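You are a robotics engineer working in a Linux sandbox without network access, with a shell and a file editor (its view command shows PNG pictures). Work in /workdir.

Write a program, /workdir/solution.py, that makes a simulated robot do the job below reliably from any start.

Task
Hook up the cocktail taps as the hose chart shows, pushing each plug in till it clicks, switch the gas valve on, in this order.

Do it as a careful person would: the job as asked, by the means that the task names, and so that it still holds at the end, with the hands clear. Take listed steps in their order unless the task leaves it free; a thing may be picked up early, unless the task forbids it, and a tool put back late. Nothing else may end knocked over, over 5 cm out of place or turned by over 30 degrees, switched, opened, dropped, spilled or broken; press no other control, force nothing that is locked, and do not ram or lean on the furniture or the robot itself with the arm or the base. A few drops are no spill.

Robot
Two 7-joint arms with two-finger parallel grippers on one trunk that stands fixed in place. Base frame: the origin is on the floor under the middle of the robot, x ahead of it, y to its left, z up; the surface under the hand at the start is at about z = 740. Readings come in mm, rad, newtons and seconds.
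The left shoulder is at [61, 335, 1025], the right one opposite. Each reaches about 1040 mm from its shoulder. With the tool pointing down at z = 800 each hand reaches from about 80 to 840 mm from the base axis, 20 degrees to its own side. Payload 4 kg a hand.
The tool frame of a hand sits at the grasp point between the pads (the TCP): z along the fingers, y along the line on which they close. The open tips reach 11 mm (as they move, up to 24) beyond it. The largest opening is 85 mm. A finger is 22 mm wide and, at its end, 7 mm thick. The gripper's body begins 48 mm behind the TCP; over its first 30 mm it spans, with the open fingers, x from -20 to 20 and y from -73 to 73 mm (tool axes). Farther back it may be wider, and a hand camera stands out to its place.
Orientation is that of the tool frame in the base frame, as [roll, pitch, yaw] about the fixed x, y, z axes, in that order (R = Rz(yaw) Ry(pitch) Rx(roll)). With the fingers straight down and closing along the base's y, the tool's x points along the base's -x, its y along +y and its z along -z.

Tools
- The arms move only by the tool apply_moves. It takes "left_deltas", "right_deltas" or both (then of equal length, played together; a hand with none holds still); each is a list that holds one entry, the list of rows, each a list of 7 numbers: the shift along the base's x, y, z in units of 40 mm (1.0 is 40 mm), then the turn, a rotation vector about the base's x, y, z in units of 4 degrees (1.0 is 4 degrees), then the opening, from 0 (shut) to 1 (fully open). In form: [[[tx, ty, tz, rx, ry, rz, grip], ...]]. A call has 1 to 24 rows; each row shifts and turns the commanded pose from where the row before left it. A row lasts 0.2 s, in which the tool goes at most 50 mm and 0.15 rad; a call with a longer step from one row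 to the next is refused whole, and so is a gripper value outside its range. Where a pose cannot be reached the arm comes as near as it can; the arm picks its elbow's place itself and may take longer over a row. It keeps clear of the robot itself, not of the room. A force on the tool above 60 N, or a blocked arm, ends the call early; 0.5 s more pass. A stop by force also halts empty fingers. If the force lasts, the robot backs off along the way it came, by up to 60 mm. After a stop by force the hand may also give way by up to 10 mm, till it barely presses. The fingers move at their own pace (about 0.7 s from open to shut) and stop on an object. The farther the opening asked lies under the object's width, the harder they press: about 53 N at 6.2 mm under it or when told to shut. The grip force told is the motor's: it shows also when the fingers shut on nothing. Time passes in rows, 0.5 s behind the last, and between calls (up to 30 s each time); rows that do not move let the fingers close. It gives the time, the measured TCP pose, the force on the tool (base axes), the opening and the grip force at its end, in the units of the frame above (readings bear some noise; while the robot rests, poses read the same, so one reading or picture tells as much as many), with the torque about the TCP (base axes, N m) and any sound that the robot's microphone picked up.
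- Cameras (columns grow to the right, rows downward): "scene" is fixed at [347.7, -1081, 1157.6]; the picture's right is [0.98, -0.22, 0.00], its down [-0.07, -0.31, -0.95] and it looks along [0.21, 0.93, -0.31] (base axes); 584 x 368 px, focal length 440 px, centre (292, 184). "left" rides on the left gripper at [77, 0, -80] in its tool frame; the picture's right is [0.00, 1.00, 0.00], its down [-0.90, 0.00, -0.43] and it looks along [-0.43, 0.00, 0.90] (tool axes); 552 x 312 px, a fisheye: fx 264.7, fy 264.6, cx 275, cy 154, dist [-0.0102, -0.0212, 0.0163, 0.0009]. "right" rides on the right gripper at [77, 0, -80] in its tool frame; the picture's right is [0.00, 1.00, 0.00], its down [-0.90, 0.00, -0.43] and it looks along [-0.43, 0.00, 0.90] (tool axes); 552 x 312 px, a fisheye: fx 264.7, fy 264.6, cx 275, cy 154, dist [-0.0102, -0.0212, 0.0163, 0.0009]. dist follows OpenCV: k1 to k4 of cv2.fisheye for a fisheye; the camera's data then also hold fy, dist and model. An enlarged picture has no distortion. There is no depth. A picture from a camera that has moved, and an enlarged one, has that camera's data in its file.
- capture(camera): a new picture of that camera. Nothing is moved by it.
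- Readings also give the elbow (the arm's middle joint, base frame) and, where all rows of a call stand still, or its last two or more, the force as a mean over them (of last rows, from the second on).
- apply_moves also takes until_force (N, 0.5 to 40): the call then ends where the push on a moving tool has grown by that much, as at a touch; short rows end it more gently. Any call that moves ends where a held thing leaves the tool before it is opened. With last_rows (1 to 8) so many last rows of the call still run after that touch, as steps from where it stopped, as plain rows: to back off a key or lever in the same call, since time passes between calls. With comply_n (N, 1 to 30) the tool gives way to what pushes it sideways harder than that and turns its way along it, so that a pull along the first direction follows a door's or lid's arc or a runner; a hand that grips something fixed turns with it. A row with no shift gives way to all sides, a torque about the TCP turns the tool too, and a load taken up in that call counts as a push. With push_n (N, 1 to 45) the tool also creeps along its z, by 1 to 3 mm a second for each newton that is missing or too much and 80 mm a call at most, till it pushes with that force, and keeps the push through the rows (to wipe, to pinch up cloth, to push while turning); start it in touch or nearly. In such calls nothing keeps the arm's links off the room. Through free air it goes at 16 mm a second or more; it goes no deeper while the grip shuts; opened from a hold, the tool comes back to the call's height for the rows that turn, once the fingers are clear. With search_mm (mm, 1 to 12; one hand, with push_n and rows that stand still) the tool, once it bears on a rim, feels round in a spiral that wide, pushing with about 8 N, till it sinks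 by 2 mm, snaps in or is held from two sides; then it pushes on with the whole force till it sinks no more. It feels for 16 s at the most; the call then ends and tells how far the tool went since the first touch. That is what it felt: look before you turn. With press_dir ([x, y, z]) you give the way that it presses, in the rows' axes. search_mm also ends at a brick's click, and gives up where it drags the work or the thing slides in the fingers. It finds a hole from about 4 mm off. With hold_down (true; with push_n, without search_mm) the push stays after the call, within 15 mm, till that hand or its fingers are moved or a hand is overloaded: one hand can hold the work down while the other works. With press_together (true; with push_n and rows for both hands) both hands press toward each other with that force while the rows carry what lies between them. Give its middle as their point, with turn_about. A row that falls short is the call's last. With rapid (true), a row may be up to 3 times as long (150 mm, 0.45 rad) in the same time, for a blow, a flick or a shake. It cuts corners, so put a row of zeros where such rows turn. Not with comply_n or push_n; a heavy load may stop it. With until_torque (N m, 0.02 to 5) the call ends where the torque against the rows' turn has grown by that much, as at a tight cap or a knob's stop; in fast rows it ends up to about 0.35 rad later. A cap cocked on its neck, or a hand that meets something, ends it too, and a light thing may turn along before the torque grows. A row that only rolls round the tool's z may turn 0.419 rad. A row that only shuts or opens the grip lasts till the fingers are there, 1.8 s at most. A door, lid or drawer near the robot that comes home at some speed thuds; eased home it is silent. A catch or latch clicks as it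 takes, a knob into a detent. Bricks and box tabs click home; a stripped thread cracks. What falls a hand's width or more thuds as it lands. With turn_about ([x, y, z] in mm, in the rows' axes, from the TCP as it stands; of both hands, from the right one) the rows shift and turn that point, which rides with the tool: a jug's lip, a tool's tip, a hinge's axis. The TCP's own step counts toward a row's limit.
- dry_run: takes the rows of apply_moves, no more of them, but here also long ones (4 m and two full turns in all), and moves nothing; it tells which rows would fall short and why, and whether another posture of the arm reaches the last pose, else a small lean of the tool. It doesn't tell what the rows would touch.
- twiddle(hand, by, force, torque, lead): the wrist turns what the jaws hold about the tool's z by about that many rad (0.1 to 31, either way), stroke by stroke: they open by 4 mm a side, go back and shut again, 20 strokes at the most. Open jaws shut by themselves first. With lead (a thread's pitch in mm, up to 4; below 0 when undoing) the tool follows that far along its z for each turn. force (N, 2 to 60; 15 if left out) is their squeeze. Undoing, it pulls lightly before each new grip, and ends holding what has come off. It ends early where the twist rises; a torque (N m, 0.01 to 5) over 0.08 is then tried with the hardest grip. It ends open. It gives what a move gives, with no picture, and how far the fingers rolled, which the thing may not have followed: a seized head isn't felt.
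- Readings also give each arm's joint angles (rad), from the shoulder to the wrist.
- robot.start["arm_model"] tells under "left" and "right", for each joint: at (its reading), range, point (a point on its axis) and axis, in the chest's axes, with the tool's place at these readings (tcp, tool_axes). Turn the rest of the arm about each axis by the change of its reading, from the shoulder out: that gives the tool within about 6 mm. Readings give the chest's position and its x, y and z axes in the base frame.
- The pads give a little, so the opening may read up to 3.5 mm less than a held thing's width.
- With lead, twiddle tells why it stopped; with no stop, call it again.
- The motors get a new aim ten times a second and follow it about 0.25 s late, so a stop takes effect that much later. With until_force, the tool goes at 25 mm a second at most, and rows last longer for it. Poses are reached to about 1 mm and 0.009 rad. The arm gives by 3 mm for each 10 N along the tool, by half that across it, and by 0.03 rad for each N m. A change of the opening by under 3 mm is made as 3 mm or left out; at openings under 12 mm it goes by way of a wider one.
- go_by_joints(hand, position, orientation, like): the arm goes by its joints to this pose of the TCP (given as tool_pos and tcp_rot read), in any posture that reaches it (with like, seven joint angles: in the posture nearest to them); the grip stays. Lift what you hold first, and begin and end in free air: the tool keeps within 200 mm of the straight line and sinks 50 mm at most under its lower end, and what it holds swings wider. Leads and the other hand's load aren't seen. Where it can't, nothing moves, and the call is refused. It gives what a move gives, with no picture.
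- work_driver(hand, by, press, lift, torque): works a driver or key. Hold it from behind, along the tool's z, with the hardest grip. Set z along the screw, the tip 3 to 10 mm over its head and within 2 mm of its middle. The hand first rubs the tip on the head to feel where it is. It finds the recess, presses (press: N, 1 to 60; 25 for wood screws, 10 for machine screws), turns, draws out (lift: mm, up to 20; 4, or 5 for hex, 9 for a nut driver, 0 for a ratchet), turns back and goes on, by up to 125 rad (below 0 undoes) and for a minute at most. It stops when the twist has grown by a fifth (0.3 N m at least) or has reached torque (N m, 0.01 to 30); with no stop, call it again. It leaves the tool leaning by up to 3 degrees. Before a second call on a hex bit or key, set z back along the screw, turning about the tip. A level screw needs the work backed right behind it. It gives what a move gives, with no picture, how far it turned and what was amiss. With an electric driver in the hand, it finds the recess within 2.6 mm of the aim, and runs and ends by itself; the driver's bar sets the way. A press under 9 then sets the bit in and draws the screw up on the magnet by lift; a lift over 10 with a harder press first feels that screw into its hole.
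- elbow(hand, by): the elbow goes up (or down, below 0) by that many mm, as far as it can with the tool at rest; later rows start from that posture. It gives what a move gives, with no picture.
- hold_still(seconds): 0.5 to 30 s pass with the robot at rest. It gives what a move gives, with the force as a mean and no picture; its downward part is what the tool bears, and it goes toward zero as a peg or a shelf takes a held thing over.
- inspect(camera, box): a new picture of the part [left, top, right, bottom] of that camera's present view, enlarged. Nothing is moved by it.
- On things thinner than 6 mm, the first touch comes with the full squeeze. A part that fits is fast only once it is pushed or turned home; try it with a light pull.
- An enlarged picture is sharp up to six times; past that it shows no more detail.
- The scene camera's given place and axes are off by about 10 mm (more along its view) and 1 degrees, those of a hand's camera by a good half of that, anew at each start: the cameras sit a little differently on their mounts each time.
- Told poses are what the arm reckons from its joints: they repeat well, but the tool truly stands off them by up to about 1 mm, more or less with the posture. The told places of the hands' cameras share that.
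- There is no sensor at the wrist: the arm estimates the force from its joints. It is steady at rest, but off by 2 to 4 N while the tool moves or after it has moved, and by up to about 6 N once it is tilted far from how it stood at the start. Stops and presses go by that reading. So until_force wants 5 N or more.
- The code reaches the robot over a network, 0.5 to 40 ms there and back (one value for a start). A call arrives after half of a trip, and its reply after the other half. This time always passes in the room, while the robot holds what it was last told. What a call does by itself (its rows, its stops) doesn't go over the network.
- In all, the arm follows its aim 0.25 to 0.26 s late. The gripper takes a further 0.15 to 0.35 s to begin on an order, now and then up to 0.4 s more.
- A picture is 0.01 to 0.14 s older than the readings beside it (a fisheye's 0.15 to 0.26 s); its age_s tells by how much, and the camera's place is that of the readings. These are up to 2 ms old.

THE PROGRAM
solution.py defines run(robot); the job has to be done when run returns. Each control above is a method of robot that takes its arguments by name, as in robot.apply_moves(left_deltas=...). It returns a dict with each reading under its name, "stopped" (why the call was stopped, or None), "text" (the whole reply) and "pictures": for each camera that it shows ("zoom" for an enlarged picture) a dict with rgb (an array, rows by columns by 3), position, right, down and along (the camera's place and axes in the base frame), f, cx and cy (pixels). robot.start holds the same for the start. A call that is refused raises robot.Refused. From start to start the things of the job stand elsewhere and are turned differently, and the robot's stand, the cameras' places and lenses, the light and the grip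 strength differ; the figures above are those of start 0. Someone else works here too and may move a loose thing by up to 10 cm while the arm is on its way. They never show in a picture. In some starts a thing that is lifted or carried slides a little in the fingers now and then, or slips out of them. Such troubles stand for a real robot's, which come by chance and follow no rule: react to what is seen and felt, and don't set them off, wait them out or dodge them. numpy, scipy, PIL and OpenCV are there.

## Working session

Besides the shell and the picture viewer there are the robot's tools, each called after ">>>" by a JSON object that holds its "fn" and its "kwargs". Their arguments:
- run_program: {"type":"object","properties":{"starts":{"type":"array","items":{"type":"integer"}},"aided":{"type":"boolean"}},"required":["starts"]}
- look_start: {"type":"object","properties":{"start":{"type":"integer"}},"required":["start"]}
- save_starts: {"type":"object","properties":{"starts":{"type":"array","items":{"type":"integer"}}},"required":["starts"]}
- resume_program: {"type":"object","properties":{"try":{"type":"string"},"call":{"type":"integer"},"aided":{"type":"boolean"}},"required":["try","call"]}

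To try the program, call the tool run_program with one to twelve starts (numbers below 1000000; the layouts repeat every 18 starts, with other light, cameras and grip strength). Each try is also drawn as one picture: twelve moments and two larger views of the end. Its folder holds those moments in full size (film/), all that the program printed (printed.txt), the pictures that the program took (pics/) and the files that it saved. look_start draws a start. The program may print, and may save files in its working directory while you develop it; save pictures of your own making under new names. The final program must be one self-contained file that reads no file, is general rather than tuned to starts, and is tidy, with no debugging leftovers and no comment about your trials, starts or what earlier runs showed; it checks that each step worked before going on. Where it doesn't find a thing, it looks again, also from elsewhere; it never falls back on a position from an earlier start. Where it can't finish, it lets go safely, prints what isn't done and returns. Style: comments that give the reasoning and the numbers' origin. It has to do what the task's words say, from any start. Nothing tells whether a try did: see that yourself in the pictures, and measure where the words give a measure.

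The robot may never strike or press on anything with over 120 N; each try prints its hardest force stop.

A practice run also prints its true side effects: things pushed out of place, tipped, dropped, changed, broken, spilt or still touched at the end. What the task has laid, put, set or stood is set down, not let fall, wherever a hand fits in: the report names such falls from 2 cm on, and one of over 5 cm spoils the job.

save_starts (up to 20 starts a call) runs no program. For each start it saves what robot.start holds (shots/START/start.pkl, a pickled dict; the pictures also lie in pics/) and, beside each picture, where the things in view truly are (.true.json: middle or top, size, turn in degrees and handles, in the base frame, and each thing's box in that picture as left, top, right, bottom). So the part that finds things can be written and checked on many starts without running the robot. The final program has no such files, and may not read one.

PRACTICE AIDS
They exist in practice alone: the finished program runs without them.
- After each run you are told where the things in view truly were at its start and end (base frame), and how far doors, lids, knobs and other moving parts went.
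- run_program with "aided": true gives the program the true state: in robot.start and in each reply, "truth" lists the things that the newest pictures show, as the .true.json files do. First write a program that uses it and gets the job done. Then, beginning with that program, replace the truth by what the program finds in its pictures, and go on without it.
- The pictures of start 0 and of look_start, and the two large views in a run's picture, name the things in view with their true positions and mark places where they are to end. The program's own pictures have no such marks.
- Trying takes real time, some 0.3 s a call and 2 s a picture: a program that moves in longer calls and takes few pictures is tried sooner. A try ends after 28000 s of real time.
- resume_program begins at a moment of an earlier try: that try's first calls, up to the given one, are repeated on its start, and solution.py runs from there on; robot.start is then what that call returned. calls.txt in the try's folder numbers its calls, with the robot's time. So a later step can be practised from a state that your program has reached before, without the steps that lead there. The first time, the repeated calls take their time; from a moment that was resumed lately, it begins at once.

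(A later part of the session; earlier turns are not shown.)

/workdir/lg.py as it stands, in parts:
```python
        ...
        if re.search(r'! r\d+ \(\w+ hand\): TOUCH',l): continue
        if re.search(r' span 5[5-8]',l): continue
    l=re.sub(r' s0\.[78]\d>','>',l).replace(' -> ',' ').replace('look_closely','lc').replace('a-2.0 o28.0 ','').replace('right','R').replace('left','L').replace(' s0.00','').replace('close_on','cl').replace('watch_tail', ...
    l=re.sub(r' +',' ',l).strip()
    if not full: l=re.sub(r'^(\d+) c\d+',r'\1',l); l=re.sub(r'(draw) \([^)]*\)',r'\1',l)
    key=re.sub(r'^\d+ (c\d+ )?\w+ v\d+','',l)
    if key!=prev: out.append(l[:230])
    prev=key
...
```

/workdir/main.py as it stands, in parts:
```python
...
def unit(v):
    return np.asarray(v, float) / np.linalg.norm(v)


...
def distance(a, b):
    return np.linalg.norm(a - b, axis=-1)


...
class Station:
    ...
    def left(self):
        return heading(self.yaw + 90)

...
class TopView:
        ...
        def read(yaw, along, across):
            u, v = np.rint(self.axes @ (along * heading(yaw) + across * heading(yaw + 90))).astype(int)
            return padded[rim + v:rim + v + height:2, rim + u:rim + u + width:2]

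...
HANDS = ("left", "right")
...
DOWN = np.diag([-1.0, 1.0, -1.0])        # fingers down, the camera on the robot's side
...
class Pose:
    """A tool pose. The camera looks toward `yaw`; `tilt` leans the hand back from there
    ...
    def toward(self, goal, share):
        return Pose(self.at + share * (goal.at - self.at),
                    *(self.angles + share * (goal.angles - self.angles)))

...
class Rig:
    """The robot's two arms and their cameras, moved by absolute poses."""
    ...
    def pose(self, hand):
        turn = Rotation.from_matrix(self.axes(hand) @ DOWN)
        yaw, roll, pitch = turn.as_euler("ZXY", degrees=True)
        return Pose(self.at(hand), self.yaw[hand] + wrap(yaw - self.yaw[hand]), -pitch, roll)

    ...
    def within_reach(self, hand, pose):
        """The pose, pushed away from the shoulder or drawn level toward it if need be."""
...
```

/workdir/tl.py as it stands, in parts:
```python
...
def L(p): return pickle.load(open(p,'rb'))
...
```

```bash
cd /workdir && python3 lg.py 016_start14 | sed 's/ \[[-0-9.,]*\]//g; s/hang True ([^)]*) g[0-9.]*/H/g' | cut -c1-2600
```

```text
30 poise R | 44 calibrate [569.8 191. 795. ] -0.00 [array([ 81.2, 0.6, -84.9]), array([ 81.1, -0.7, -71.7])]
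44 hook_up (5 9 white)
49 survey v14 <r 272,-193 y126> <r 195,-19 y103> <r 141,-709 y-88> <r 67,-552 y-78> <w 258,-2> <w 216,-104 y92> <w 154,64 y100> <w 50,-473 y-78> <w 208,-651 y-89> <w 272,-549 y-92> | 68 cl [L firm r0 c1] T 16.0 | 94 H | 110 lay_down v16 (267.0,-87.0,8.0) (267.2,461.2,99.5) | 115 wt v17 <w 265,-72> | 126 cl [R firm r0 c2] T 16.0 | 136 ! L hand out of reach, approached as far as the arm can: row 11 (row 11: joint 1, 7 at its end (1 is at the shoulder); short by 12.0 mm and 0.0 rad) L F[0.2, 0.3, -1.2] g15.6 R F[-1.8, 0.0, 0.0] g16.0 | 136 joints [ 3.1 -0.8 1.8 1.8 -2.3 -1.4 -3.1] [-0.7 0.4 -0.9 1.9 -2.7 -0.9 -0.8] (199.9,-112.9,206.7) (116.1,-548.0,207.9) | 140 SHORT bring R (116.6,-547.0,149.6) want (66.9,-710.0,72.4) [-0.6, 0.4, -0.8, 2.0, -2.6, -0.7, -0.9] L (200.2,-112.9,206.5) want (200.0,-314.4,207.2) [3.1, -0.8, 1.8, 1.8, -2.3, -1.4, -3.1] | 140 bring R (9 190.0) False lF[-0.5 0.5 -1.6] rF[-1.3 -0.5 0.4] | 148 put_down <w 130,-550 y-70> | 150 ! L hand out of reach, approached as far as the arm can: row 2 (row 2: joint 1, 7 at its end (1 is at the shoulder); short by 18.0 mm and 0.0 rad) L F[-0.4, 1.1, -0.2] g15.6 | 150 joints [ 3.1 -0.8 1.8 1.8 -2.3 -1.4 -3.1] [-1.6 0.4 -1.8 1.7 -2.8 -1.6 -0.2] (200.3,-110.6,189.9) (223.3,-620.6,370.0) | 152 SHORT pull L (200.3,-110.6,189.9) want (200.3,-112.9,117.3) [3.1, -0.8, 1.8, 1.8, -2.3, -1.4, -3.1] | 153 ! L hand out of reach, approached as far as the arm can: row 3 (row 3: joint 1, 7 at its end (1 is at the shoulder); short by 10.0 mm and 0.0 rad) L F[0.1, 0.2, -0.3] g15.6 | 153 joints [ 3.1 -0.8 1.8 1.8 -2.3 -1.4 -3.1] [-1.6 0.4 -1.8 1.7 -2.8 -1.6 -0.2] (200.4,-110.1,182.7) (223.3,-620.6,370.0) | 155 SHORT pull L (200.4,-110.1,182.7) want (200.3,-112.9,117.3) [3.1, -0.8, 1.8, 1.8, -2.3, -1.4, -3.1] |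 156 ! L hand out of reach, approached as far as the arm can: row 3 (row 3: joint 1, 7 at its end (1 is at the shoulder); short by 10.0 mm and 0.0 rad) L F[0.3, 0.6, -0.4] g15.6 | 156 joints [ 3.1 -0.8 1.8 1.8 -2.3 -1.3 -3.1] [-1.6 0.4 -1.8 1.7 -2.8 -1.6 -0.2] (199.3,-109.1,179.1) (223.3,-620.7,370.0) | 158 SHORT pull L (199.3,-109.1,179.1) want (200.3,-112.9,117.3) [3.1, -0.8, 1.8, 1.8, -2.3, -1.3, -3.1] | 159 hang False (199.8,-104.0,202.3) g15.6 | 159 ! L hand out of reach, approached as far as the arm can: row 4 (row 4: joint 1, 7 at its end (1 is at the shoulder); short by 9.0 mm and 0.0 rad) L F[0.2, 0.4, -1.4] g15.6 | 159 joints [ 3.1 -0.8 1.8 1.8 -2.3 -1.3 -3.1] [-1.6 0.4 -1.8 1.7 -2.8 -1.6 -0.2] (199.0,-105.7,160.7) (223.3,-620.6,370.0) | 162 SHORT pull L (199.0,-105.7,160.7) want (199.7,-108.1,117.3) 
193 survey v22 <r 292,-180 y111> <r 195,-19 y102> <r 151,-707 y-82> <r 67,-552 y-76> <w 216,-104 y86> <w 77,-63 y84> <w 153,64 y103> <w 50,-474 y-77> <w 208,-652 y-89> <w 139,-607 y-92> | 210 cl [L firm r0 c1] T 16.0 | 239 H | 256 lay_down v24 (227.0,-111.0,8.0) (226.8,436.8,99.8) | 259 wt v25 <w 218,-96> | 270 cl [R firm r0 c2] T 16.0 | 280 ! L hand out of reach, approached as far as the arm can: row 10 (row 10: joint 1, 7 at its end (1 is at the shoulder); short by 7.0 mm and 0.0 rad) L F[-1.1, 1.3, 0.1] g16.0 R F[-1.5, 2.0, -0.1] g16.0 | 280 joints [ 3.1 -0.8 1.8 1.8 -2.3 -1.4 -3.1] [-0.8 0.5 -1.1 1.9 -2.5 -1. -1. ] (199.9,-112.6,206.4) (107.1,-545.0,207.9) | 284 SHORT bring R (107.4,-544.2,168.5) want (67.2,-710.0,72.2) [-0.7, 0.5, -1.0, 2.0, -2.5, -0.9, -1.0] L (199.7,-113.1,206.5) want (200.0,-314.5,207.5) [3.1, -0.8, 1.8, 1.8, -2.3, -1.4, -3.1] | 284 bring R (9 190.0) False lF[-1.2 1.5 0. ] rF[-1. 0.2 1.5] | 292 put_down <w 130,-547 y-70> | 295 ! L hand out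 of reach, approached as far as the arm can: row 1 (row 1: joint 1, 7 at its end (1 is at the shoulder); short by 9.0 mm and 0.0 rad) L F[-0.9, 0.3, -1.2] g16.0 | 295 joints [ 3.1 -0.8 1.8 1.8 -2.3 -1.4 -3.1] [-1.5 0.6 -1.9 1.7 -2.6 -1.7 -0.4] (199.7,-111.7,197.9) (222.4,-620.4,369.6) | 296 SHORT pull L (199.7,-111.7,197.9) want (199.7,-113.1,117.6) [3.1, -0.8, 1.8, 1.8, -2.3, -1.4, -3.1] | 297 ! L hand out of reach, approached as far as the arm can: row 4 (row 4: joint 1, 7 at its end (1 is at the shoulder); short by 18.0 mm and 0.0 rad) L F[-0.7, 1.1, 0.4] g16.0 | 297 joints [ 3.1 -0.8 1.8 1.8 -2.3 -1.4 -3.1] [-1.5 0.6 -1.9 1.7 -2.6 -1.7 -0.4] (199.0,-110.7,186.9) (222.4,-620.4,369.6) | 300 SHORT pull L (199.0,-110.7,186.9) want (199.7,-113.1,117.6) [3.1, -0.8, 1.8, 1.8, -2.3, -1.4, -3.1] | 301 ! L hand out of reach, approached as far as the arm can: row 3 (row 3: joint 1, 7 at its end (1 is at the shoulder); short by 10.0 mm and 0.0 rad) L F[-0.8, 1.2, -0.5] g16.0 | 301 joints [ 3.1 -0.8 1.8 1.8 -2.3 -1.4 -3.1] [-1.5 0.6 -1.9 1.7 -2.6 -1.7 -0.4] (199.1,-110.1,181.4) (222.4,-620.4,369.6) | 304 SHORT pull L (199.1,-110.1,181.4) want (199.7,-113.1,117.6) [3.1, -0.8, 1.8, 1.8, -2.3, -1.4, -3.1] | 305 hang False (198.7,-104.1,204.4) g16.0 | 305 ! L hand out of reach, approached as far as the arm can: row 4 (row 4: joint 1, 7 at its end (1 is at the shoulder); short by 17.0 mm and 0.0 rad) L F[-0.9, 0.9, -0.5] g16.0 | 305 joints [ 3.1 -0.8 1.8 1.8 -2.3 -1.3 -3.1] [-1.5 0.6 -1.9 1.7 -2.6 -1.7 -0.4] (198.6,-107.1,169.0) (222.4,-620.4,369.6) | 307 SHORT pull L (198.6,-107.1,169.0) want (198.6,-108.3,1
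336 survey v30 <r 305,-178 y113> <r 195,-19 y103> <r 68,-552 y-76> <r 167,-706 y-87> <w 79,-65 y82> <w 154,63 y101> <w 285,-54 y106> <w 154,-608 y-97> <w 51,-474 y-79> <w 121,-575 y-70> | 353 cl [L firm r0 c1] T 16.0 | 381 H | 396 lay_down v32 (227.0,-119.0,8.0) (227.2,428.9,99.9) | 400 wt v33 <w 195,-104 y-84> | 411 cl [R a-2.0 o23 firm r0 c5] T 16.0 | 437 SHORT shift R (18.8,-710.3,185.7) want (32.3,-711.0,182.7) [-1.0, 0.8, -1.1, 1.5, -2.4, -1.1, -0.2] | 454 joints [ 0.7 1.3 -0.8 0.5 -2.3 -1.5 -1. ] [-1.6 0.5 -1.4 1.4 -2.7 -1.6 0.3] (15.6,-370.0,72.2) (223.0,-789.6,369.0)
460 hook_up (7 8 white)
463 survey v42 <r 305,-178 y114> <r 194,-19 y104> <r 166,-705 y-86> <r 67,-551 y-77> <w 78,-65 y79> <w 154,63 y97> <w 50,-473 y-80> <w 152,-607 y-98 s0.57> | 479 cl [L firm r0 c2] T 15.6 | 507 H | 523 lay_down v44 (227.0,-119.0,8.0) (227.2,429.0,100.0) | 526 wt v45 <w 219,-105 y-89> | 538 cl [R firm r0 c2] T 15.1 | 563 ! r8 (R hand): the arm was blocked R F[-2.7, 0.8, 2.2] g14.8 | 563 joints [ 0.6 0.7 -0.6 1.3 -2.7 -1.4 -2.8] [-0.7 0.9 -0.9 1.6 -2.3 -1. -0.4] (199.9,-254.5,208.0) (21.1,-650.6,74.7) | 566 push_home False (18.9,-650.5,56.3) | 568 sight_held v48 mid [-1.4 0.5 18.6] tilt 2.3 gap 14.8 sock [-0. -0.5 0. ] | 577 ! r8 (R hand): the arm was blocked R F[-3.3, 1.1, 1.1] g14.8 | 577 joints [ 0.6 0.7 -0.6 1.3 -2.7 -1.4 -2.8] [-0.7 1. -0.9 1.5 -2.3 -1.1 -0.4] (200.0,-254.5,208.1) (18.6,-650.7,74.7) | 580 push_home False (18.2,-650.5,56.1) | 583 sight_held v49 mid [-0.8 0.5 18.8] tilt -1.3 gap 14.8 sock [-0. -0.2 -0.5] | 583 insert 8 False | 592 put_down <w 129,-650 y-70> | 630 H | 644 lay_down v50 (227.0,-119.0,8.0) (227.6,428.8,100.3) | 648 wt v51 <w 218,-104> | 660 cl [R firm r0 c2] T 14.8 | 677 sight_held v53 mid [-2.4 0.5 18.9] tilt 3.0 gap 14.8 sock [-0. -0.2 0. ] | 686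 ! r8 (R hand): the arm was blocked R F[-4.0, 0.1, 0.0] g14.8 | 686 joints [ 0.6 0.7 -0.6 1.3 -2.7 -1.4 -2.8] [-0.7 1. -0.9 1.5 -2.3 -1.1 -0.4] (199.8,-254.3,206.9) (20.6,-650.6,75.4) | 689 push_home False (19.0,-650.5,56.4) | 692 sight_held v54 mid [-2.1 0.5 19.2] tilt -0.3 gap 14.8 sock [-0. -0.2 -0.2] | 701 ! r8 (R hand): the arm was blocked (hand on something outside) R F[-2.6, 0.0, 1.7] g14.8 | 701 joints [ 0.6 0.7 -0.6 1.3 -2.7 -1.4 -2.8] [-0.7 1. -0.9 1.5 -2.3 -1.2 -0.4] (199.7,-254.4,207.1) (19.6,-650.6,74.9) | 704 push_home False (18.8,-650.3,55.6) | 706 sight_held v55 mid [-1.4 0.5 18.9] tilt -2.1 gap 14.8 sock [ 0. 0. -0.2] | 706 insert 8 False | 716 put_down <w 130,-651 y-70> | 753 H | 769 lay_down v56 (227.0,-119.0,8.0) (227.5,428.9,99.2) | 773 wt v57 <w 212,-105 y-87> | 784 cl [R firm r0 c2] T 14.8 | 810 ! r8 (R hand): the arm was blocked R F[-1.9, 0.6, 0.0] g14.8 | 810 joints [ 0.6 0.7 -0.6 1.3 -2.7 -1.4 -2.8] [-0.8 0.9 -0.9 1.6 -2.3 -1. -0.4] (200.3,-253.2,207.5) (19.7,-650.7,74.6) | 812 push_home False (17.4,-650.5,56.6) | 816 sight_held v60 mid [-0.4 0.5 18.4] tilt 2.6 gap 14.8 sock [-0. -0.2 0. ] | 824 ! r8 (R hand): the arm was blocked R F[-2.9, -0.1, 1.2] g14.8 | 824 joints [ 0.6 0.7 -0.6 1.3 -2.7 -1.4 -2.8] [-0.7 1. -0.9 1.5 -2.3 -1.1 -0.4] (200.5,-253.3,207.7) (18.5,-650.5,74.4) | 827 push_home False (19.0,-650.3,56.0) | 830 sight_held v61 mid [ 0.3 0.3 13.1]
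860 survey v67 <r 296,-175 y110> <r 195,-19 y103> <r 158,-704 y-80> <r 66,-552 y-76> <w 154,64 y100> <w 222,-210 y82> <w 50,-474 y-78> <w 96,-705 y-52 s0.60> | 876 cl [L firm r0 c2] T 16.0 | 910 H | 925 lay_down v69 (227.0,-119.0,8.0) (227.5,429.2,99.9) | 928 wt v70 <w 225,-105 y-89> | 940 cl [R firm r0 c2] T 16.0 | 966 ! r8 (R hand): the arm was blocked R F[-2.0, 1.3, 0.0] g16.0 | 966 joints [ 0.6 0.7 -0.6 1.3 -2.7 -1.4 -2.8] [-0.8 1. -0.9 1.6 -2.3 -1.1 -0.4] (200.3,-254.5,206.0) (20.6,-650.7,73.5) | 969 push_home False (19.8,-650.4,56.9) | 972 sight_held v73 mid [-0.5 0.4 17.2] tilt 2.8 gap 16.0 sock [-0. -0.2 -0.2] | 980 ! r8 (R hand): the arm was blocked (hand on something outside) R F[-3.2, -1.1, 3.3] g16.0 | 980 joints [ 0.6 0.7 -0.6 1.3 -2.7 -1.4 -2.8] [-0.7 1. -0.9 1.5 -2.3 -1.1 -0.4] (200.6,-254.6,206.0) (18.1,-650.5,73.2) | 983 push_home False (18.2,-650.5,56.0) | 986 sight_held v74 mid [ 0.9 0.5 12.2] tilt -11.4 gap 16.0 sock [ 0. 0. -0.2] | 986 insert 8 False | 996 put_down <w 130,-651 y-70> | 1033 H | 1048 lay_down v75 (227.0,-119.0,8.0) (227.0,429.4,99.3) | 1051 wt v76 <w 227,-105 y-89> | 1062 cl [R firm r0 c2] T 15.6 | 1087 ! r8 (R hand): the arm was blocked R F[-1.6, 1.2, -0.5] g15.6 | 1087 joints [ 0.6 0.7 -0.6 1.3 -2.7 -1.4 -2.8] [-0.8 0.9 -0.9 1.6 -2.3 -1.1 -0.4] (200.5,-253.7,207.1) (22.1,-650.6,73.8) | 1090 push_home False (18.6,-650.6,55.7) | 1093 sight_held v79 mid [-2.5 0.6 17.7] tilt 2.4 gap 15.6 sock [ 0. 0. -0.2] | 1101 ! r8 (R hand): the arm was blocked R F[-1.0, 1.1, 0.1] g15.6 | 1101 joints [ 0.6 0.7 -0.6 1.3 -2.7 -1.4 -2.8] [-0.7 1. -0.9 1.5 -2.3 -1.2 -0.4] (200.1,-253.9,207.0) (19.9,-650.4,73.8) | 1104 push_home False (18.8,-650.3,56.0) | 1107 sight_held v80 mid [-1.4 0.5 17.5] tilt -1.3 gap 15.6 sock [ 0. 0. -0.5] | 1107 insert 8 False |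 1116 put_down <w 130,-651 y-70> | 1154 H | 1169 lay_down v81 (227.0,-119.0,8.0) (227.0,429.4,100.0) | 1172 wt v82 <w 235,-104 y-91> | 1184 cl [R firm r0 c2] T 15.6 | 1211 SHORT shift R (8.0,-649.7,187.4) want (23.0,-649.9,182.7) [-0.9, 0.8, -1.1, 1.6, -2.4, -1.1, -0.3] | 1231 ! r5 (L hand): the arm was blocked (hand on something outside) L F[-1.5, 1.6, 0.5] g28.4 | 1231 joints [ 0.5 1.2 -1. 0.8 -2.4 -1. -1.1] [-1.4 0.7 -1.2 0.9 -2.5 -1.8 0.6] (11.7,-469.1,141.1) (222.0,-958.6,370.6)
1233 hook_up (3 6 white)
1237 survey v90 <r 293,-174 y110> <r 195,-19 y103> <r 159,-704 y-81> <r 68,-551 y-76> <w 154,64 y99> <w 51,-473 y-81> | 1253 cl [L a-6 o23 firm r0 c20] T 14.8 | 1271 put_down <r 262,76> | 1271 clear_way True
1275 survey v95 <r 267,76 y92> <r 195,-19 y103> <r 210,-468 y-81> <r 67,-552 y-79> <w 155,64 y99> <w 51,-474 y-81> | 1291 cl [L firm r0 c1] T 16.0 | 1317 H | 1332 lay_down v97 (107.0,-143.0,8.0) (108.2,405.1,99.0) | 1335 wt v98 <w 104,-129 y-88> | 1346 cl [R firm r0 c2] T 16.0 | 1375 SHORT shift R (1.8,-481.1,189.5) want (22.9,-476.7,181.5) [-0.5, 0.8, -1.1, 1.5, -2.4, -1.2, -0.7] | 1383 sight_held v101 mid [-2.2 0.5 17.7] tilt 4.9 gap 15.1 sock [0. 0.5 0. ] | 1393 SHORT shift L (11.1,-200.9,184.7) want (24.1,-203.7,182.3) [0.3, 0.9, -0.9, 1.1, -2.4, -1.4, -1.0]
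1393 hook_up (1 4 red)
1395 survey v105 <r 267,76 y93> <r 196,-19 y104> <r 210,-468 y-80> <r 68,-551 y-77> | 1410 cl [L firm r0 c1] T 16.0 | 1420 put_down <r 200,85> | 1420 clear_way True
1424 survey v110 <r 267,76 y92> <r 201,86 y91> <r 210,-469 y-80> <r 90,-446 y-72> | 1438 cl [L firm r0 c1] T 16.0 | 1465 H | 1482 lay_down v112 (195.0,-103.0,8.0) (195.1,445.3,100.0) | 1485 wt v113 <r 202,-88> | 1496 cl [R firm r0 c2] T 15.1 | 1520 SHORT shift R (19.3,-312.5,184.4) want (32.0,-310.5,182.8) [-0.1, 0.8, -1.0, 1.5, -2.3, -1.2, -1.0] | 1530 sight_held v116 mid [-1.7 0.6 17.1] tilt 4.0 gap 15.1 sock [0. 0.5 0. ] | 1540 SHORT shift L (10.7,-29.2,185.7) want (23.5,-31.4,182.7) [-0.1, 0.7, -0.9, 1.5, -2.5, -1.2, -0.8]
1540 hook_up (0 2 red)
1543 survey v120 <r 267,76 y93> <r 210,-468 y-80> | 1556 cl [L firm r5 c3] T 15.1 | 1591 H | 1611 ! L hand out of reach, approached as far as the arm can: row 1 (row 1: joint 1, 5 at its end (1 is at the shoulder); short by 24.0 mm and 0.035 rad) L F[-0.5, 0.0, -0.2] g14.8 | 1611 joints [-3.1 -0.1 -2.7 2. -3.1 -0.9 -1.3] [-1.4 0.7 -2. 1.7 -2.5 -1.7 -0.5] (151.4,251.2,249.1) (222.9,-618.9,369.9) | 1612 SHORT lay_down L (151.4,251.2,249.1) want (147.0,400.3,118.5) [-3.1, -0.1, -2.7, 2.0, -3.1, -0.9, -1.3] | 1612 lay_down v122 (147.0,-143.0,8.0) (148.4,256.3,231.0) | 1616 wt v124 <r 183,-224 y-97 s0.60> | 1626 descend 8.3 (181.3,-223.6,32.7) | 1630 cl [R a2 o23 firm r0 c22] False gap 26.0 | 1634 ! L hand out of reach, approached as far as the arm can: row 4 (row 4: joint 1, 5 at its end (1 is at the shoulder); short by 20.0 mm and 0.017 rad) L F[-0.1, 0.4, -0.2] g14.8 | 1634 joints [-3. -0.2 -2.7 2.1 -3.1 -0.7 -1.3] [-1.4 0.7 -2. 1.7 -2.5 -1.8 -0.6] (152.2,248.5,193.1) (223.5,-619.9,369.7) | 1637 SHORT pull L (152.2,248.5,193.1) want (151.2,250.4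,118.2) [-3.0, -0.2, -2.7, 2.1, -3.1, -0.7, -1.3] | 1638 ! L hand out of reach, approached as far as the arm can: row 4 (row 4: joint 1, 5 at its end (1 is at the shoulder); short by 20.0 mm and 0.017 rad) L F[0.0, 0.7, -0.4] g14.8 | 1638 joints [-3. -0.2 -2.7 2.1 -3.1 -0.6 -1.4] [-1.4 0.7 -2. 1.7 -2.5 -1.8 -0.6] (152.7,247.7,176.2) (223.5,-619.9,369.7) | 1640 SHORT pull L (152.7,247.7,176.2) want (151.2,250.4,118.2) [-3.0, -0.2, -2.7, 2.1, -3.1, -0.6, -1.4] | 1642 ! L hand out of reach, approached as far as the arm can: row 3 (row 3: joint 1, 5 at its end (1 is at the shoulder); short by 11.0 mm and 0.017 rad) L F[0.4, 0.9, -1.2] g14.8 | 1642 joints [-3. -0.2 -2.7 2.1 -3.1 -0.6 -1.3] [-1.4 0.7 -2. 1.7 -2.5 -1.8 -0.6] (152.8,247.2,167.8) (223.5,-619.9,369.7) | 1644 SHORT pull L (152.8,247.2,167.8) want (151.2,250.4,118.2) [-3.0, -0.2, -2.7, 2.1, -3.1, -0.6, -1.3] | 1645 hang False (150.2,251.6,190.4) g14.8 | 1649 ! L hand out of reach, approached as far as the arm can: row 1 (row 1: joint 1, 5 at its end (1 is at the shoulder); short by 16.0 mm and 0.07 rad) L F[0.1, 0.4, -0.4] g14.8 | 1649 joints [-3.1 -0.4 -2.8 2.2 -3.1 -0.4 -1.4] [-1.4 0.7 -2. 1.7 -2.5 -1.8 -0.6] (153.3,243.5,118.3) (223.5,-619.9,369.7) | 1650 SHORT pull L (153.3,243.5,118.3) want (150.2,285.3,118.5) [-3.1, -0.4, -2.8, 2.2, -3.1, -0.4, -1.4] | 1651 ! L hand out of reach, approached as far as the arm can: row 3 (row 3: joint 1, 5 at its end (1 is at the shoulder); short by 18.0 mm and 0.035 rad) L F[-0.3, -0.3, -0.4] g14.8 | 1651 joints [-3. -0.4 
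1678 survey v132 <r 159,-346 y-80> <r 118,191 y72> | 1691 cl [L firm r0 c1] T 14.8 | 1720 H | 1743 lay_down v134 (259.0,-135.0,8.0) (258.9,413.1,100.6) | 1747 wt v135 <r 226,-119 y-84> | 1757 descend 3.0 (225.4,-109.3,27.3) | 1758 cl [R a-6 o23 tow r0 c33] T 14.8 | 1766 put_down <r 271,-125 y-85> | 1774 cl [R firm r0 c2] T 14.8 | 1788 sight_held v138 mid [-2.4 0.3 17.6] tilt 1.9 gap 14.8 sock [-0. -0.2 0.2] | 1800 SHORT shift R (-3.2,-146.7,185.3) want (17.5,-139.9,183.2) [0.4, 1.0, -0.8, 0.9, -2.5, -1.5, -1.0] | 1810 sight_held v139 mid [-1.8 0.7 18.6] tilt 4.3 gap 14.8 sock [ 0. 0.2 -0.5] | 1820 SHORT shift L (14.2,31.5,185.2) want (24.1,29.0,183.9) [-0.4, 1.2, -1.7, 1.5, -1.9, -1.7, -1.1] | 1842 check v149 () True | 1847 look_at_valve v150 () ((-37.9,0.6,136.0) 0.3) | 1856 ! r18 (L hand): the torque grew by the amount asked L F[0.0, 0.7, -0.4] g42.0 | 1862 turn_valve v150 ((-37.9,0.6,136.0) 0.3 0.8) None | 1864 look_at_valve v151 () ((-39.8,0.4,136.0) 89.9)
```

```bash
cd /workdir && python3 - <<'EOF'
import re
s=open('lg.py').read()
s=s.replace("        if re.search(r' span 5[5-8]',l): continue\n","""        if re.search(r' span 5[5-8]',l): continue
        if re.search(r'   joints |SHORT (pull|shift)|look_at_valve|turn_valve|torque grew|held thing left',l) and 'turn_valve' not in l and not re.search(r'held thing left.*g\\d\\.',l): continue
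        l=re.sub(r'out of reach, approached as far as the arm can: row \\d+ \\(row \\d+: (.*?)( \\(1 is|;).*',r'OOR \\1',l)
        l=re.sub(r'hang -> True .*','H',l); l=re.sub(r'(lay_down -> v\\d+ )\\((\\d+)\\.\\d,(-?\\d+)\\.\\d,8\\.\\d\\).*',r'\\1\\2,\\3',l); l=re.sub(r'(turn_valve|calibrate).*',r'\\1',l)
        l=re.sub(r' (left|right) F\\[.*','',l)
""")
s=s.replace("key=re.sub(r'^\\d+ (c\\d+ )?\\w+ v\\d+','',l)","key=re.sub(r'^\\d+ (c\\d+ )?(\\w+ v\\d+)?','',l)")
open('lg.py','w').write(s)
EOF
python3 lg.py 016_start16 | cut -c1-1500 | sed 's/survey v\([0-9]*\) \(<[^>]*> \)*/S\1 /'
```

```text
29 poise R | 44 calibrate
44 hook_up (5 9 white)
50 S18 | 69 cl [L firm r0 c1] T 15.9 | 101 H | 119 lay_down v20 (259.0,-202.1,7.9) (259.1,345.9,99.5) [1.5,-0.7,2.0,2.1,-2.1,-0.9,-1.7] | 122 wt v22 <w 252,-189 y-88> | 134 cl [R a30 o18 tow r0 c30] T 8.1 | 141 put_down <w 290,-185> | 150 cl [R firm r0 c2] T 15.9 | 160 ! L hand OOR joint 1, 7 at its end | 163 SHORT bring R (96.6,-639.3,207.7) want (66.8,-710.0,72.7) [-0.6, 0.4, -0.7, 1.9, -2.8, -0.9, -0.5] L (200.1,-209.2,207.8) want (200.0,-313.4,207.4) [3.1, -0.8, 1.8, 1.8, -2.3, -1.4, -3.1] | 163 bring R (9 190.0) False lF[-0.2 -0.5 0.6] rF[ 1.8 -0.8 2. ] | 172 put_down <w 130,-640 y-70 s0.65> | 175 ! L hand OOR joint 1, 7 at its end | 184 hang False (199.4,-201.2,202.1) g15.9 [3.0,-0.7,1.8,1.7,-2.4,-1.4,-3.0] | 184 ! L hand OOR joint 1, 7 at its end | 194 hang False (197.7,-195.8,181.7) g15.9 [3.0,-0.7,1.8,1.8,-2.4,-1.4,-3.0] | 199 ! L hand OOR joint 1, 7 at its end | 207 put_down <w 240,-124 y90 s0.66> | 207 poise L
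220 S33 | 238 cl [L firm r0 c1] T 15.7 | 268 H | 286 lay_down v35 (259.0,-202.1,7.9) (258.5,345.6,99.5) [1.5,-0.7,2.0,2.1,-2.1,-0.9,-1.7] | 289 wt v38 <w 260,-189 y-93> | 301 cl [R firm r0 c2] T 15.7 | 311 ! L hand OOR joint 1, 7 at its end | 314 SHORT bring R (92.9,-639.0,208.0) want (66.6,-710.0,72.7) [-0.7, 0.4, -0.9, 1.9, -2.7, -0.9, -0.6] L (199.9,-213.8,207.2) want (200.0,-314.6,207.2) [3.1, -0.8, 1.8, 1.8, -2.3, -1.4, -3.1] | 314 bring R (9 190.0) False lF[0.5 0. 0.5] rF[-0.3 1.3 -0.1] | 322 put_down <w 130,-640 y-69> | 325 ! L hand OOR joint 1, 7 at its end | 334 hang False (198.9,-203.3,202.4) g15.1 [3.0,-0.7,1.8,1.8,-2.4,-1.4,-3.0] | 334 ! L hand OOR joint 1, 7 at its end | 344 hang False (197.3,-199.2,181.0) g15.1 [3.0,-0.7,1.8,1.8,-2.4,-1.4,-3.0] | 350 ! L hand OOR joint 1, 7 at its end | 352 ! heard: thud | 354 put_down <w 290,-168> | 354 poise L
368 S49 | 386 cl [L firm r0 c1] T 15.9 | 412 H | 427 lay_down v51 (195.0,-202.1,7.9) (194.8,345.7,99.4) [-0.8,0.5,-0.2,1.9,-2.8,-0.7,-1.1] | 430 wt v55 <w 184,-188 y-91> | 442 cl [R firm r0 c2] T 15.9
491 hook_up (7 8 white)
494 S67 | 514 cl [L firm r0 c1] False gap 30.7
520 S77 | 520 poise L | 540 lc v78 None <w 336,-138 y115>
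545 S88 | 567 cl [L a2 o23 firm r0 c9] False gap 26.1
572 S100 | 594 cl [L a-6 o23 firm r0 c7] False gap 26.1
599 S110 | 599 poise L | 620 lc v111 None <w 338,-138 y111>
625 S120 | 636 lc v121 None <w 338,-139 y110>
641 S131 | 659 cl [L firm r0 c1] T 15.9 | 686 H | 702 lay_down v133 (195.0,-202.1,7.9) (195.2,345.8,99.5) [-1.4,1.3,-1.7,1.9,-1.7,-1.7,-2.0] | 705 wt v136 <w 187,-187 y-87> | 717 cl [R firm r0 c2] T 15.7
769 hook_up (3 6 white)
772 S148 | 782 rake L <r 8,-102 y76> | 791 descend 3.1 (23.3,-145.6,27.5) | 796 clear_way True | 796 poise L
810 S159 | 821 lc v160 None <w 337,-138 y115>
826 S169 | 848 cl [L firm r0 c16] False gap 30.7
853 S180 | 875 cl [L a-6 o23 firm r0 c22] False gap 26.1
880 S192 | 880 poise L | 901 lc v193 None <w 338,-138 y111>
905 S203 | 917 lc v204 None <w 339,-138 y111>
921 S213 | 942 cl [L a2 o23 firm r0 c24] False gap 26.1
948 S224 | 970 cl [L firm r0 c31] False gap 30.7
975 S235 | 975 poise L | 1005 cl [L a30 o18 tow r5 c31] False gap 20.9
1010 S247 | 1010 poise L | 1039 cl [L a-30 o20 tow r0 c33] T 4.9 | 1047 put_down <w 289,-126 y90 s0.51> | 1056 cl [L firm r0 c1] T 15.9 | 1087 H | 1103 lay_down v250 (195.0,-202.1,7.9) (195.0,346.2,99.9) [-0.8,0.5,-0.2,1.9,-2.8,-0.7,-1.1] | 1106 wt v253 <w 179,-188> | 1118 cl [R firm r0 c2] T 15.9
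1162 hook_up (1 4 red)
1164 S262 | 1179 cl [L firm r0 c2] T 15.9 | 1194 put_down <r 101,85 y89> | 1194 clear_way True
1198 S267 | 1212 cl [L firm r0 c1] T 14.8 | 1247 H | 1266 lay_down v269 (211.0,-186.1,7.9) (210.3,361.7,99.2) [-0.9,0.5,-0.2,1.9,-2.8,-0.7,-1.1] | 1269 wt v270 <r 220,-170 y-92> | 1281 cl [R firm r0 c2] T 14.8 | 1296 sight_held v272 mid [-2.2 0.1 17.7] tilt 3.4 gap 14.8 sock [-0. 0.2 0.2]
1328 hook_up (0 2 red)
1330 S278 | 1344 cl [L firm r0 c1] T 15.9 | 1377 H | 1398 lay_down v280 (259.0,-202.1,7.9) (258.2,346.3,100.1) [-1.6,1.2,-1.7,2.1,-1.8,-1.6,-2.0] | 1401 wt v281 <r 235,-187 y-88> | 1413 cl [R firm r0 c2] T 15.7 | 1426 sight_held v283 mid [-2.4 -0. 17.9] tilt 3.4 gap 15.7 sock [-0. 0.5 0. ] | 1446 sight_held v284 mid [-1.8 0.4 16.8] tilt 3.7 gap 15.9 sock [-0. 0.2 0.2] | 1477 check v294 () True | 1498 turn_valve
```

```bash
cd /workdir && cat > ik.py <<'EOF'
from tl import *
S0=L('shots/0/start.pkl')
class R0:
    start=S0
rig=Rig(R0()); CH=np.array(S0['chest axes']).T; C0=np.array(S0['chest position'])
def rot(a,t):
    K=np.array([[0,-a[2],a[1]],[a[2],0,-a[0]],[-a[1],a[0],0]]); return np.eye(3)+np.sin(t)*K+(1-np.cos(t))*K@K
MOD={h:(np.array([unit(a) for a in m['axis']]),np.array(m['point']),np.array(m['at']),np.array(m['tcp']),np.array(m['tool_axes']).T) for h,m in ((h,S0['arm_model'][h]) for h in HANDS)}
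RANGE=np.array(S0['arm_model']['left']['range']); MID=RANGE.mean(1); HALF=np.ptp(RANGE,axis=1)/2
def fk(q,h='left'):
    A,P,at,tcp,TA=MOD[h]; T=np.eye(3); s=np.zeros(3); ax=[];pt=[]
    for a,p,c in zip(A,P,q-at):
        ax.append(T@a); pt.append(T@p+s); j=rot(a,c); s=s+T@(p-j@p); T=T@j
    x=T@tcp+s; ax=np.array(ax); pt=np.array(pt)
    J=np.vstack([CH@np.cross(ax,x-pt).T/1000,CH@ax.T])
    return C0+CH@x,CH@T@TA,J,C0+pt@CH.T
def solve(q,pose,grad=None,k=0,h='left',n=4,W=np.ones(7)):
    R=pose.axes
    for i in range(n):
        x,A,J,_=fk(q,h); e=np.r_[(pose.at-x)/1000,Rotation.from_matrix(R@A.T).as_rotvec()]
        w=W.copy()
        for _ in range(3):
            Jw=J*w; P=(Jw.T@np.linalg.inv(J@Jw.T+1e-5*np.eye(6))); d=P@e
            if grad and i==0: d=d-k*(np.eye(7)-P@J)@(w*grad(q))
            bad=((q+d<RANGE[:,0])|(q+d>RANGE[:,1]))&(w>0)
            if not bad.any(): break
            w[bad]=0
        q=np.clip(q+d,RANGE[:,0],RANGE[:,1])
    return q
def track(q,a,b,step,h='left',**k):
    n=max(math.ceil(max(distance(a.at,b.at)/step,distance(a.angles,b.angles)/7.5)),1)
    for i in range(1,n+1): q=solve(q,rig.within_reach(h,a.toward(b,i/n)),h=h,**k)
    return q
def pose_of(q,h='left'):
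    x,A,_,_=fk(q,h); y,r,p=Rotation.from_matrix(A@DOWN).as_euler('ZXY',degrees=True); return Pose(x,y,-p,r)
EOF
cat > /tmp/t8.py <<'EOF'
from ik import *
import re
D=[]
for l in open('runs/013_start0/printed.txt'):
    m=re.match(r'(low|up|over|down) (\[.*?\]) (\S+) \d+ (\w+) (\[.*?\])',l)
    if m: D.append((Pose(np.array(eval(m[2])),90,8,float(m[3])),np.array(eval(m[5])),m[4]=='True'))
def err(**k):
    E=[]
    for (a,qa,oa),(b,qb,ob) in zip(D,D[1:]):
        if oa and ob: E.append(np.abs(track(solve(qa,a),a,b,30,**k)-qb).max())
    return np.round(E,1),np.mean(E).round(3)
print('min norm',*err())
for p in(1,3,7):
    for k in(.02,.05,.1,.3):
        print(p,k,*err(grad=lambda q:((q-MID)/HALF)**p/HALF,k=k*2))
EOF
./py /tmp/t8.py
```

```text
min norm [0.  0.3 0.2 0.1 0.  0.1 0.  0.1 0.1 0.  0.  0.1 0.1 0.1 2.  0.1] 0.197
1 0.02 [0.  0.3 0.2 0.1 0.1 0.1 0.1 0.1 0.1 0.1 0.1 0.1 0.1 0.1 2.  0.2] 0.214
1 0.05 [0.  0.2 0.2 0.1 0.1 0.1 0.1 0.1 0.1 0.2 0.1 0.2 0.1 0.1 2.  0.3] 0.25
1 0.1 [0.1 0.1 0.1 0.1 0.3 0.2 0.2 0.  0.3 0.3 0.1 0.4 0.1 0.3 2.  0.5] 0.318
1 0.3 [0.1 0.1 0.3 0.5 0.7 0.2 0.3 1.2 0.6 0.6 0.3 0.8 0.3 0.6 0.2 0.9] 0.483
3 0.02 [0.  0.3 0.2 0.1 0.  0.1 0.  0.1 0.  0.  0.1 0.1 0.  0.1 2.  0.1] 0.2
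3 0.05 [0.  0.3 0.2 0.  0.1 0.1 0.1 0.1 0.1 0.1 0.1 0.1 0.1 0.1 2.  0.1] 0.204
3 0.1 [0.1 0.2 0.1 0.1 0.1 0.1 0.1 0.1 0.1 0.1 0.1 0.1 0.1 0.1 0.1 0.2] 0.094
3 0.3 [0.1 0.1 0.1 0.3 0.3 0.2 0.1 0.  0.2 0.2 0.2 0.2 0.1 0.1 0.1 0.2] 0.149
7 0.02 [0.  0.3 0.2 0.1 0.  0.1 0.  0.1 0.1 0.  0.1 0.1 0.1 0.1 2.  0.1] 0.198
7 0.05 [0.1 0.3 0.2 0.1 0.  0.1 0.  0.1 0.  0.  0.1 0.1 0.1 0.1 2.  0.1] 0.197
7 0.1 [0.1 0.2 0.1 0.  0.1 0.1 0.1 0.1 0.  0.  0.1 0.1 0.1 0.1 0.  0.1] 0.078
7 0.3 [0.2 0.1 0.1 0.1 0.1 0.1 0.1 0.1 0.1 0.1 0.1 0.1 0.1 0.1 0.1 0.1] 0.094
```

```bash
cd /workdir && ls && wc -l src/*.py main.py && cat src/a_head.py
```

```text
__pycache__
build.sh
dev.py
ed.py
heldset.py
ik.py
lg.py
lib0.py
main.py
main010.py
mock.py
pics
py
runs
sh.py
shots
solution.py
solution_dev.py
src
src010
src012
start0
t1.py
t2.py
t3.py
t4.py
t5.py
t6.py
t7.py
t8.py
theld.py
tl.py
v
x1.py
    64 src/a_head.py
    92 src/b_view.py
   145 src/c_station.py
    98 src/d_chart.py
   266 src/e_plugs.py
    30 src/f_checks.py
   226 src/g_rig.py
   235 src/h_bench.py
   665 src/i_job.py
  1821 main.py
  3642 total
"""Hook up the cocktail taps as the hose chart shows, then open the gas valve.

Plan
  1. Find the row of units by their coloured labels and read the chart.
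  2. Find the ten sockets, and with them and the fingers calibrate both hand cameras.
  3. For each line of the chart: take a plug of a hose of that colour, draw the hose
     along until the other camera sees which plug follows (that is its other end), push
     the first plug in, then fetch the second and push it in.
  4. Look that all plugs sit, and only then turn the valve.

Lengths are in mm, angles in degrees, places in the base frame, unless said otherwise.
"""
import itertools
import math
from dataclasses import dataclass

import cv2
import numpy as np
from scipy.optimize import least_squares, linear_sum_assignment
from scipy.spatial.transform import Rotation

TABLE = 740.0                    # the surface under the hands, from the task's description
UP = np.array([0.0, 0.0, 1.0])

# The equipment's own dimensions, measured in calibrated pictures of it.
PORTS = ("GAS A", "GAS B", "SOUR GAS", "SOUR OUT", "HIGHBALL GAS", "HIGHBALL OUT",
         "CHILLER IN", "CHILLER OUT", "TAPS 1", "TAPS 2")
UNIT_PITCH = 170.0               # from the middle of one unit to the next
PORT_SIDES = [-UNIT_PITCH * k + beside for k in range(5) for beside in (30, -30)]
SOCKET_HEIGHT = 55.0             # over the table
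LABEL_HEIGHT = 95.5              # middle of the 112 x 26 label strip over the table
FRONT = (124.0, 114.0)           # width and height of a unit's front
COUNTER_DEPTH = 350.0            # from the fronts to the counter's near edge
COUNTER_ENDS = (250.0, -1010.0)  # its ends, to the left of the middle of GAS
HOLE_RADIUS = 4.2
PLUG_RADIUS = 8.0
BODY_HALF = 16.0                 # half the length of a plug's coloured body
FERRULE = 23.7                   # from the middle of the body back to where the hose begins
TIP = 31.0                       # from the middle of the body to the tip of the steel nipple
HANDLE_PLACE = (-35.5, 0.0, 136.0)     # the valve's T-handle on GAS: out, side, height
HANDLE_HALF = (30.0, 6.0)        # half its length and thickness
HOSE_SPAN = 555.0                # from plug to plug when a hose lies straight


class Failure(Exception):
    """The job cannot go on; the text says why."""


def unit(v):
    return np.asarray(v, float) / np.linalg.norm(v)


def heading(yaw):
    return np.array([math.cos(math.radians(yaw)), math.sin(math.radians(yaw)), 0.0])


def distance(a, b):
    return np.linalg.norm(a - b, axis=-1)


def wrap(angle):
    return (angle + 180.0) % 360.0 - 180.0
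```

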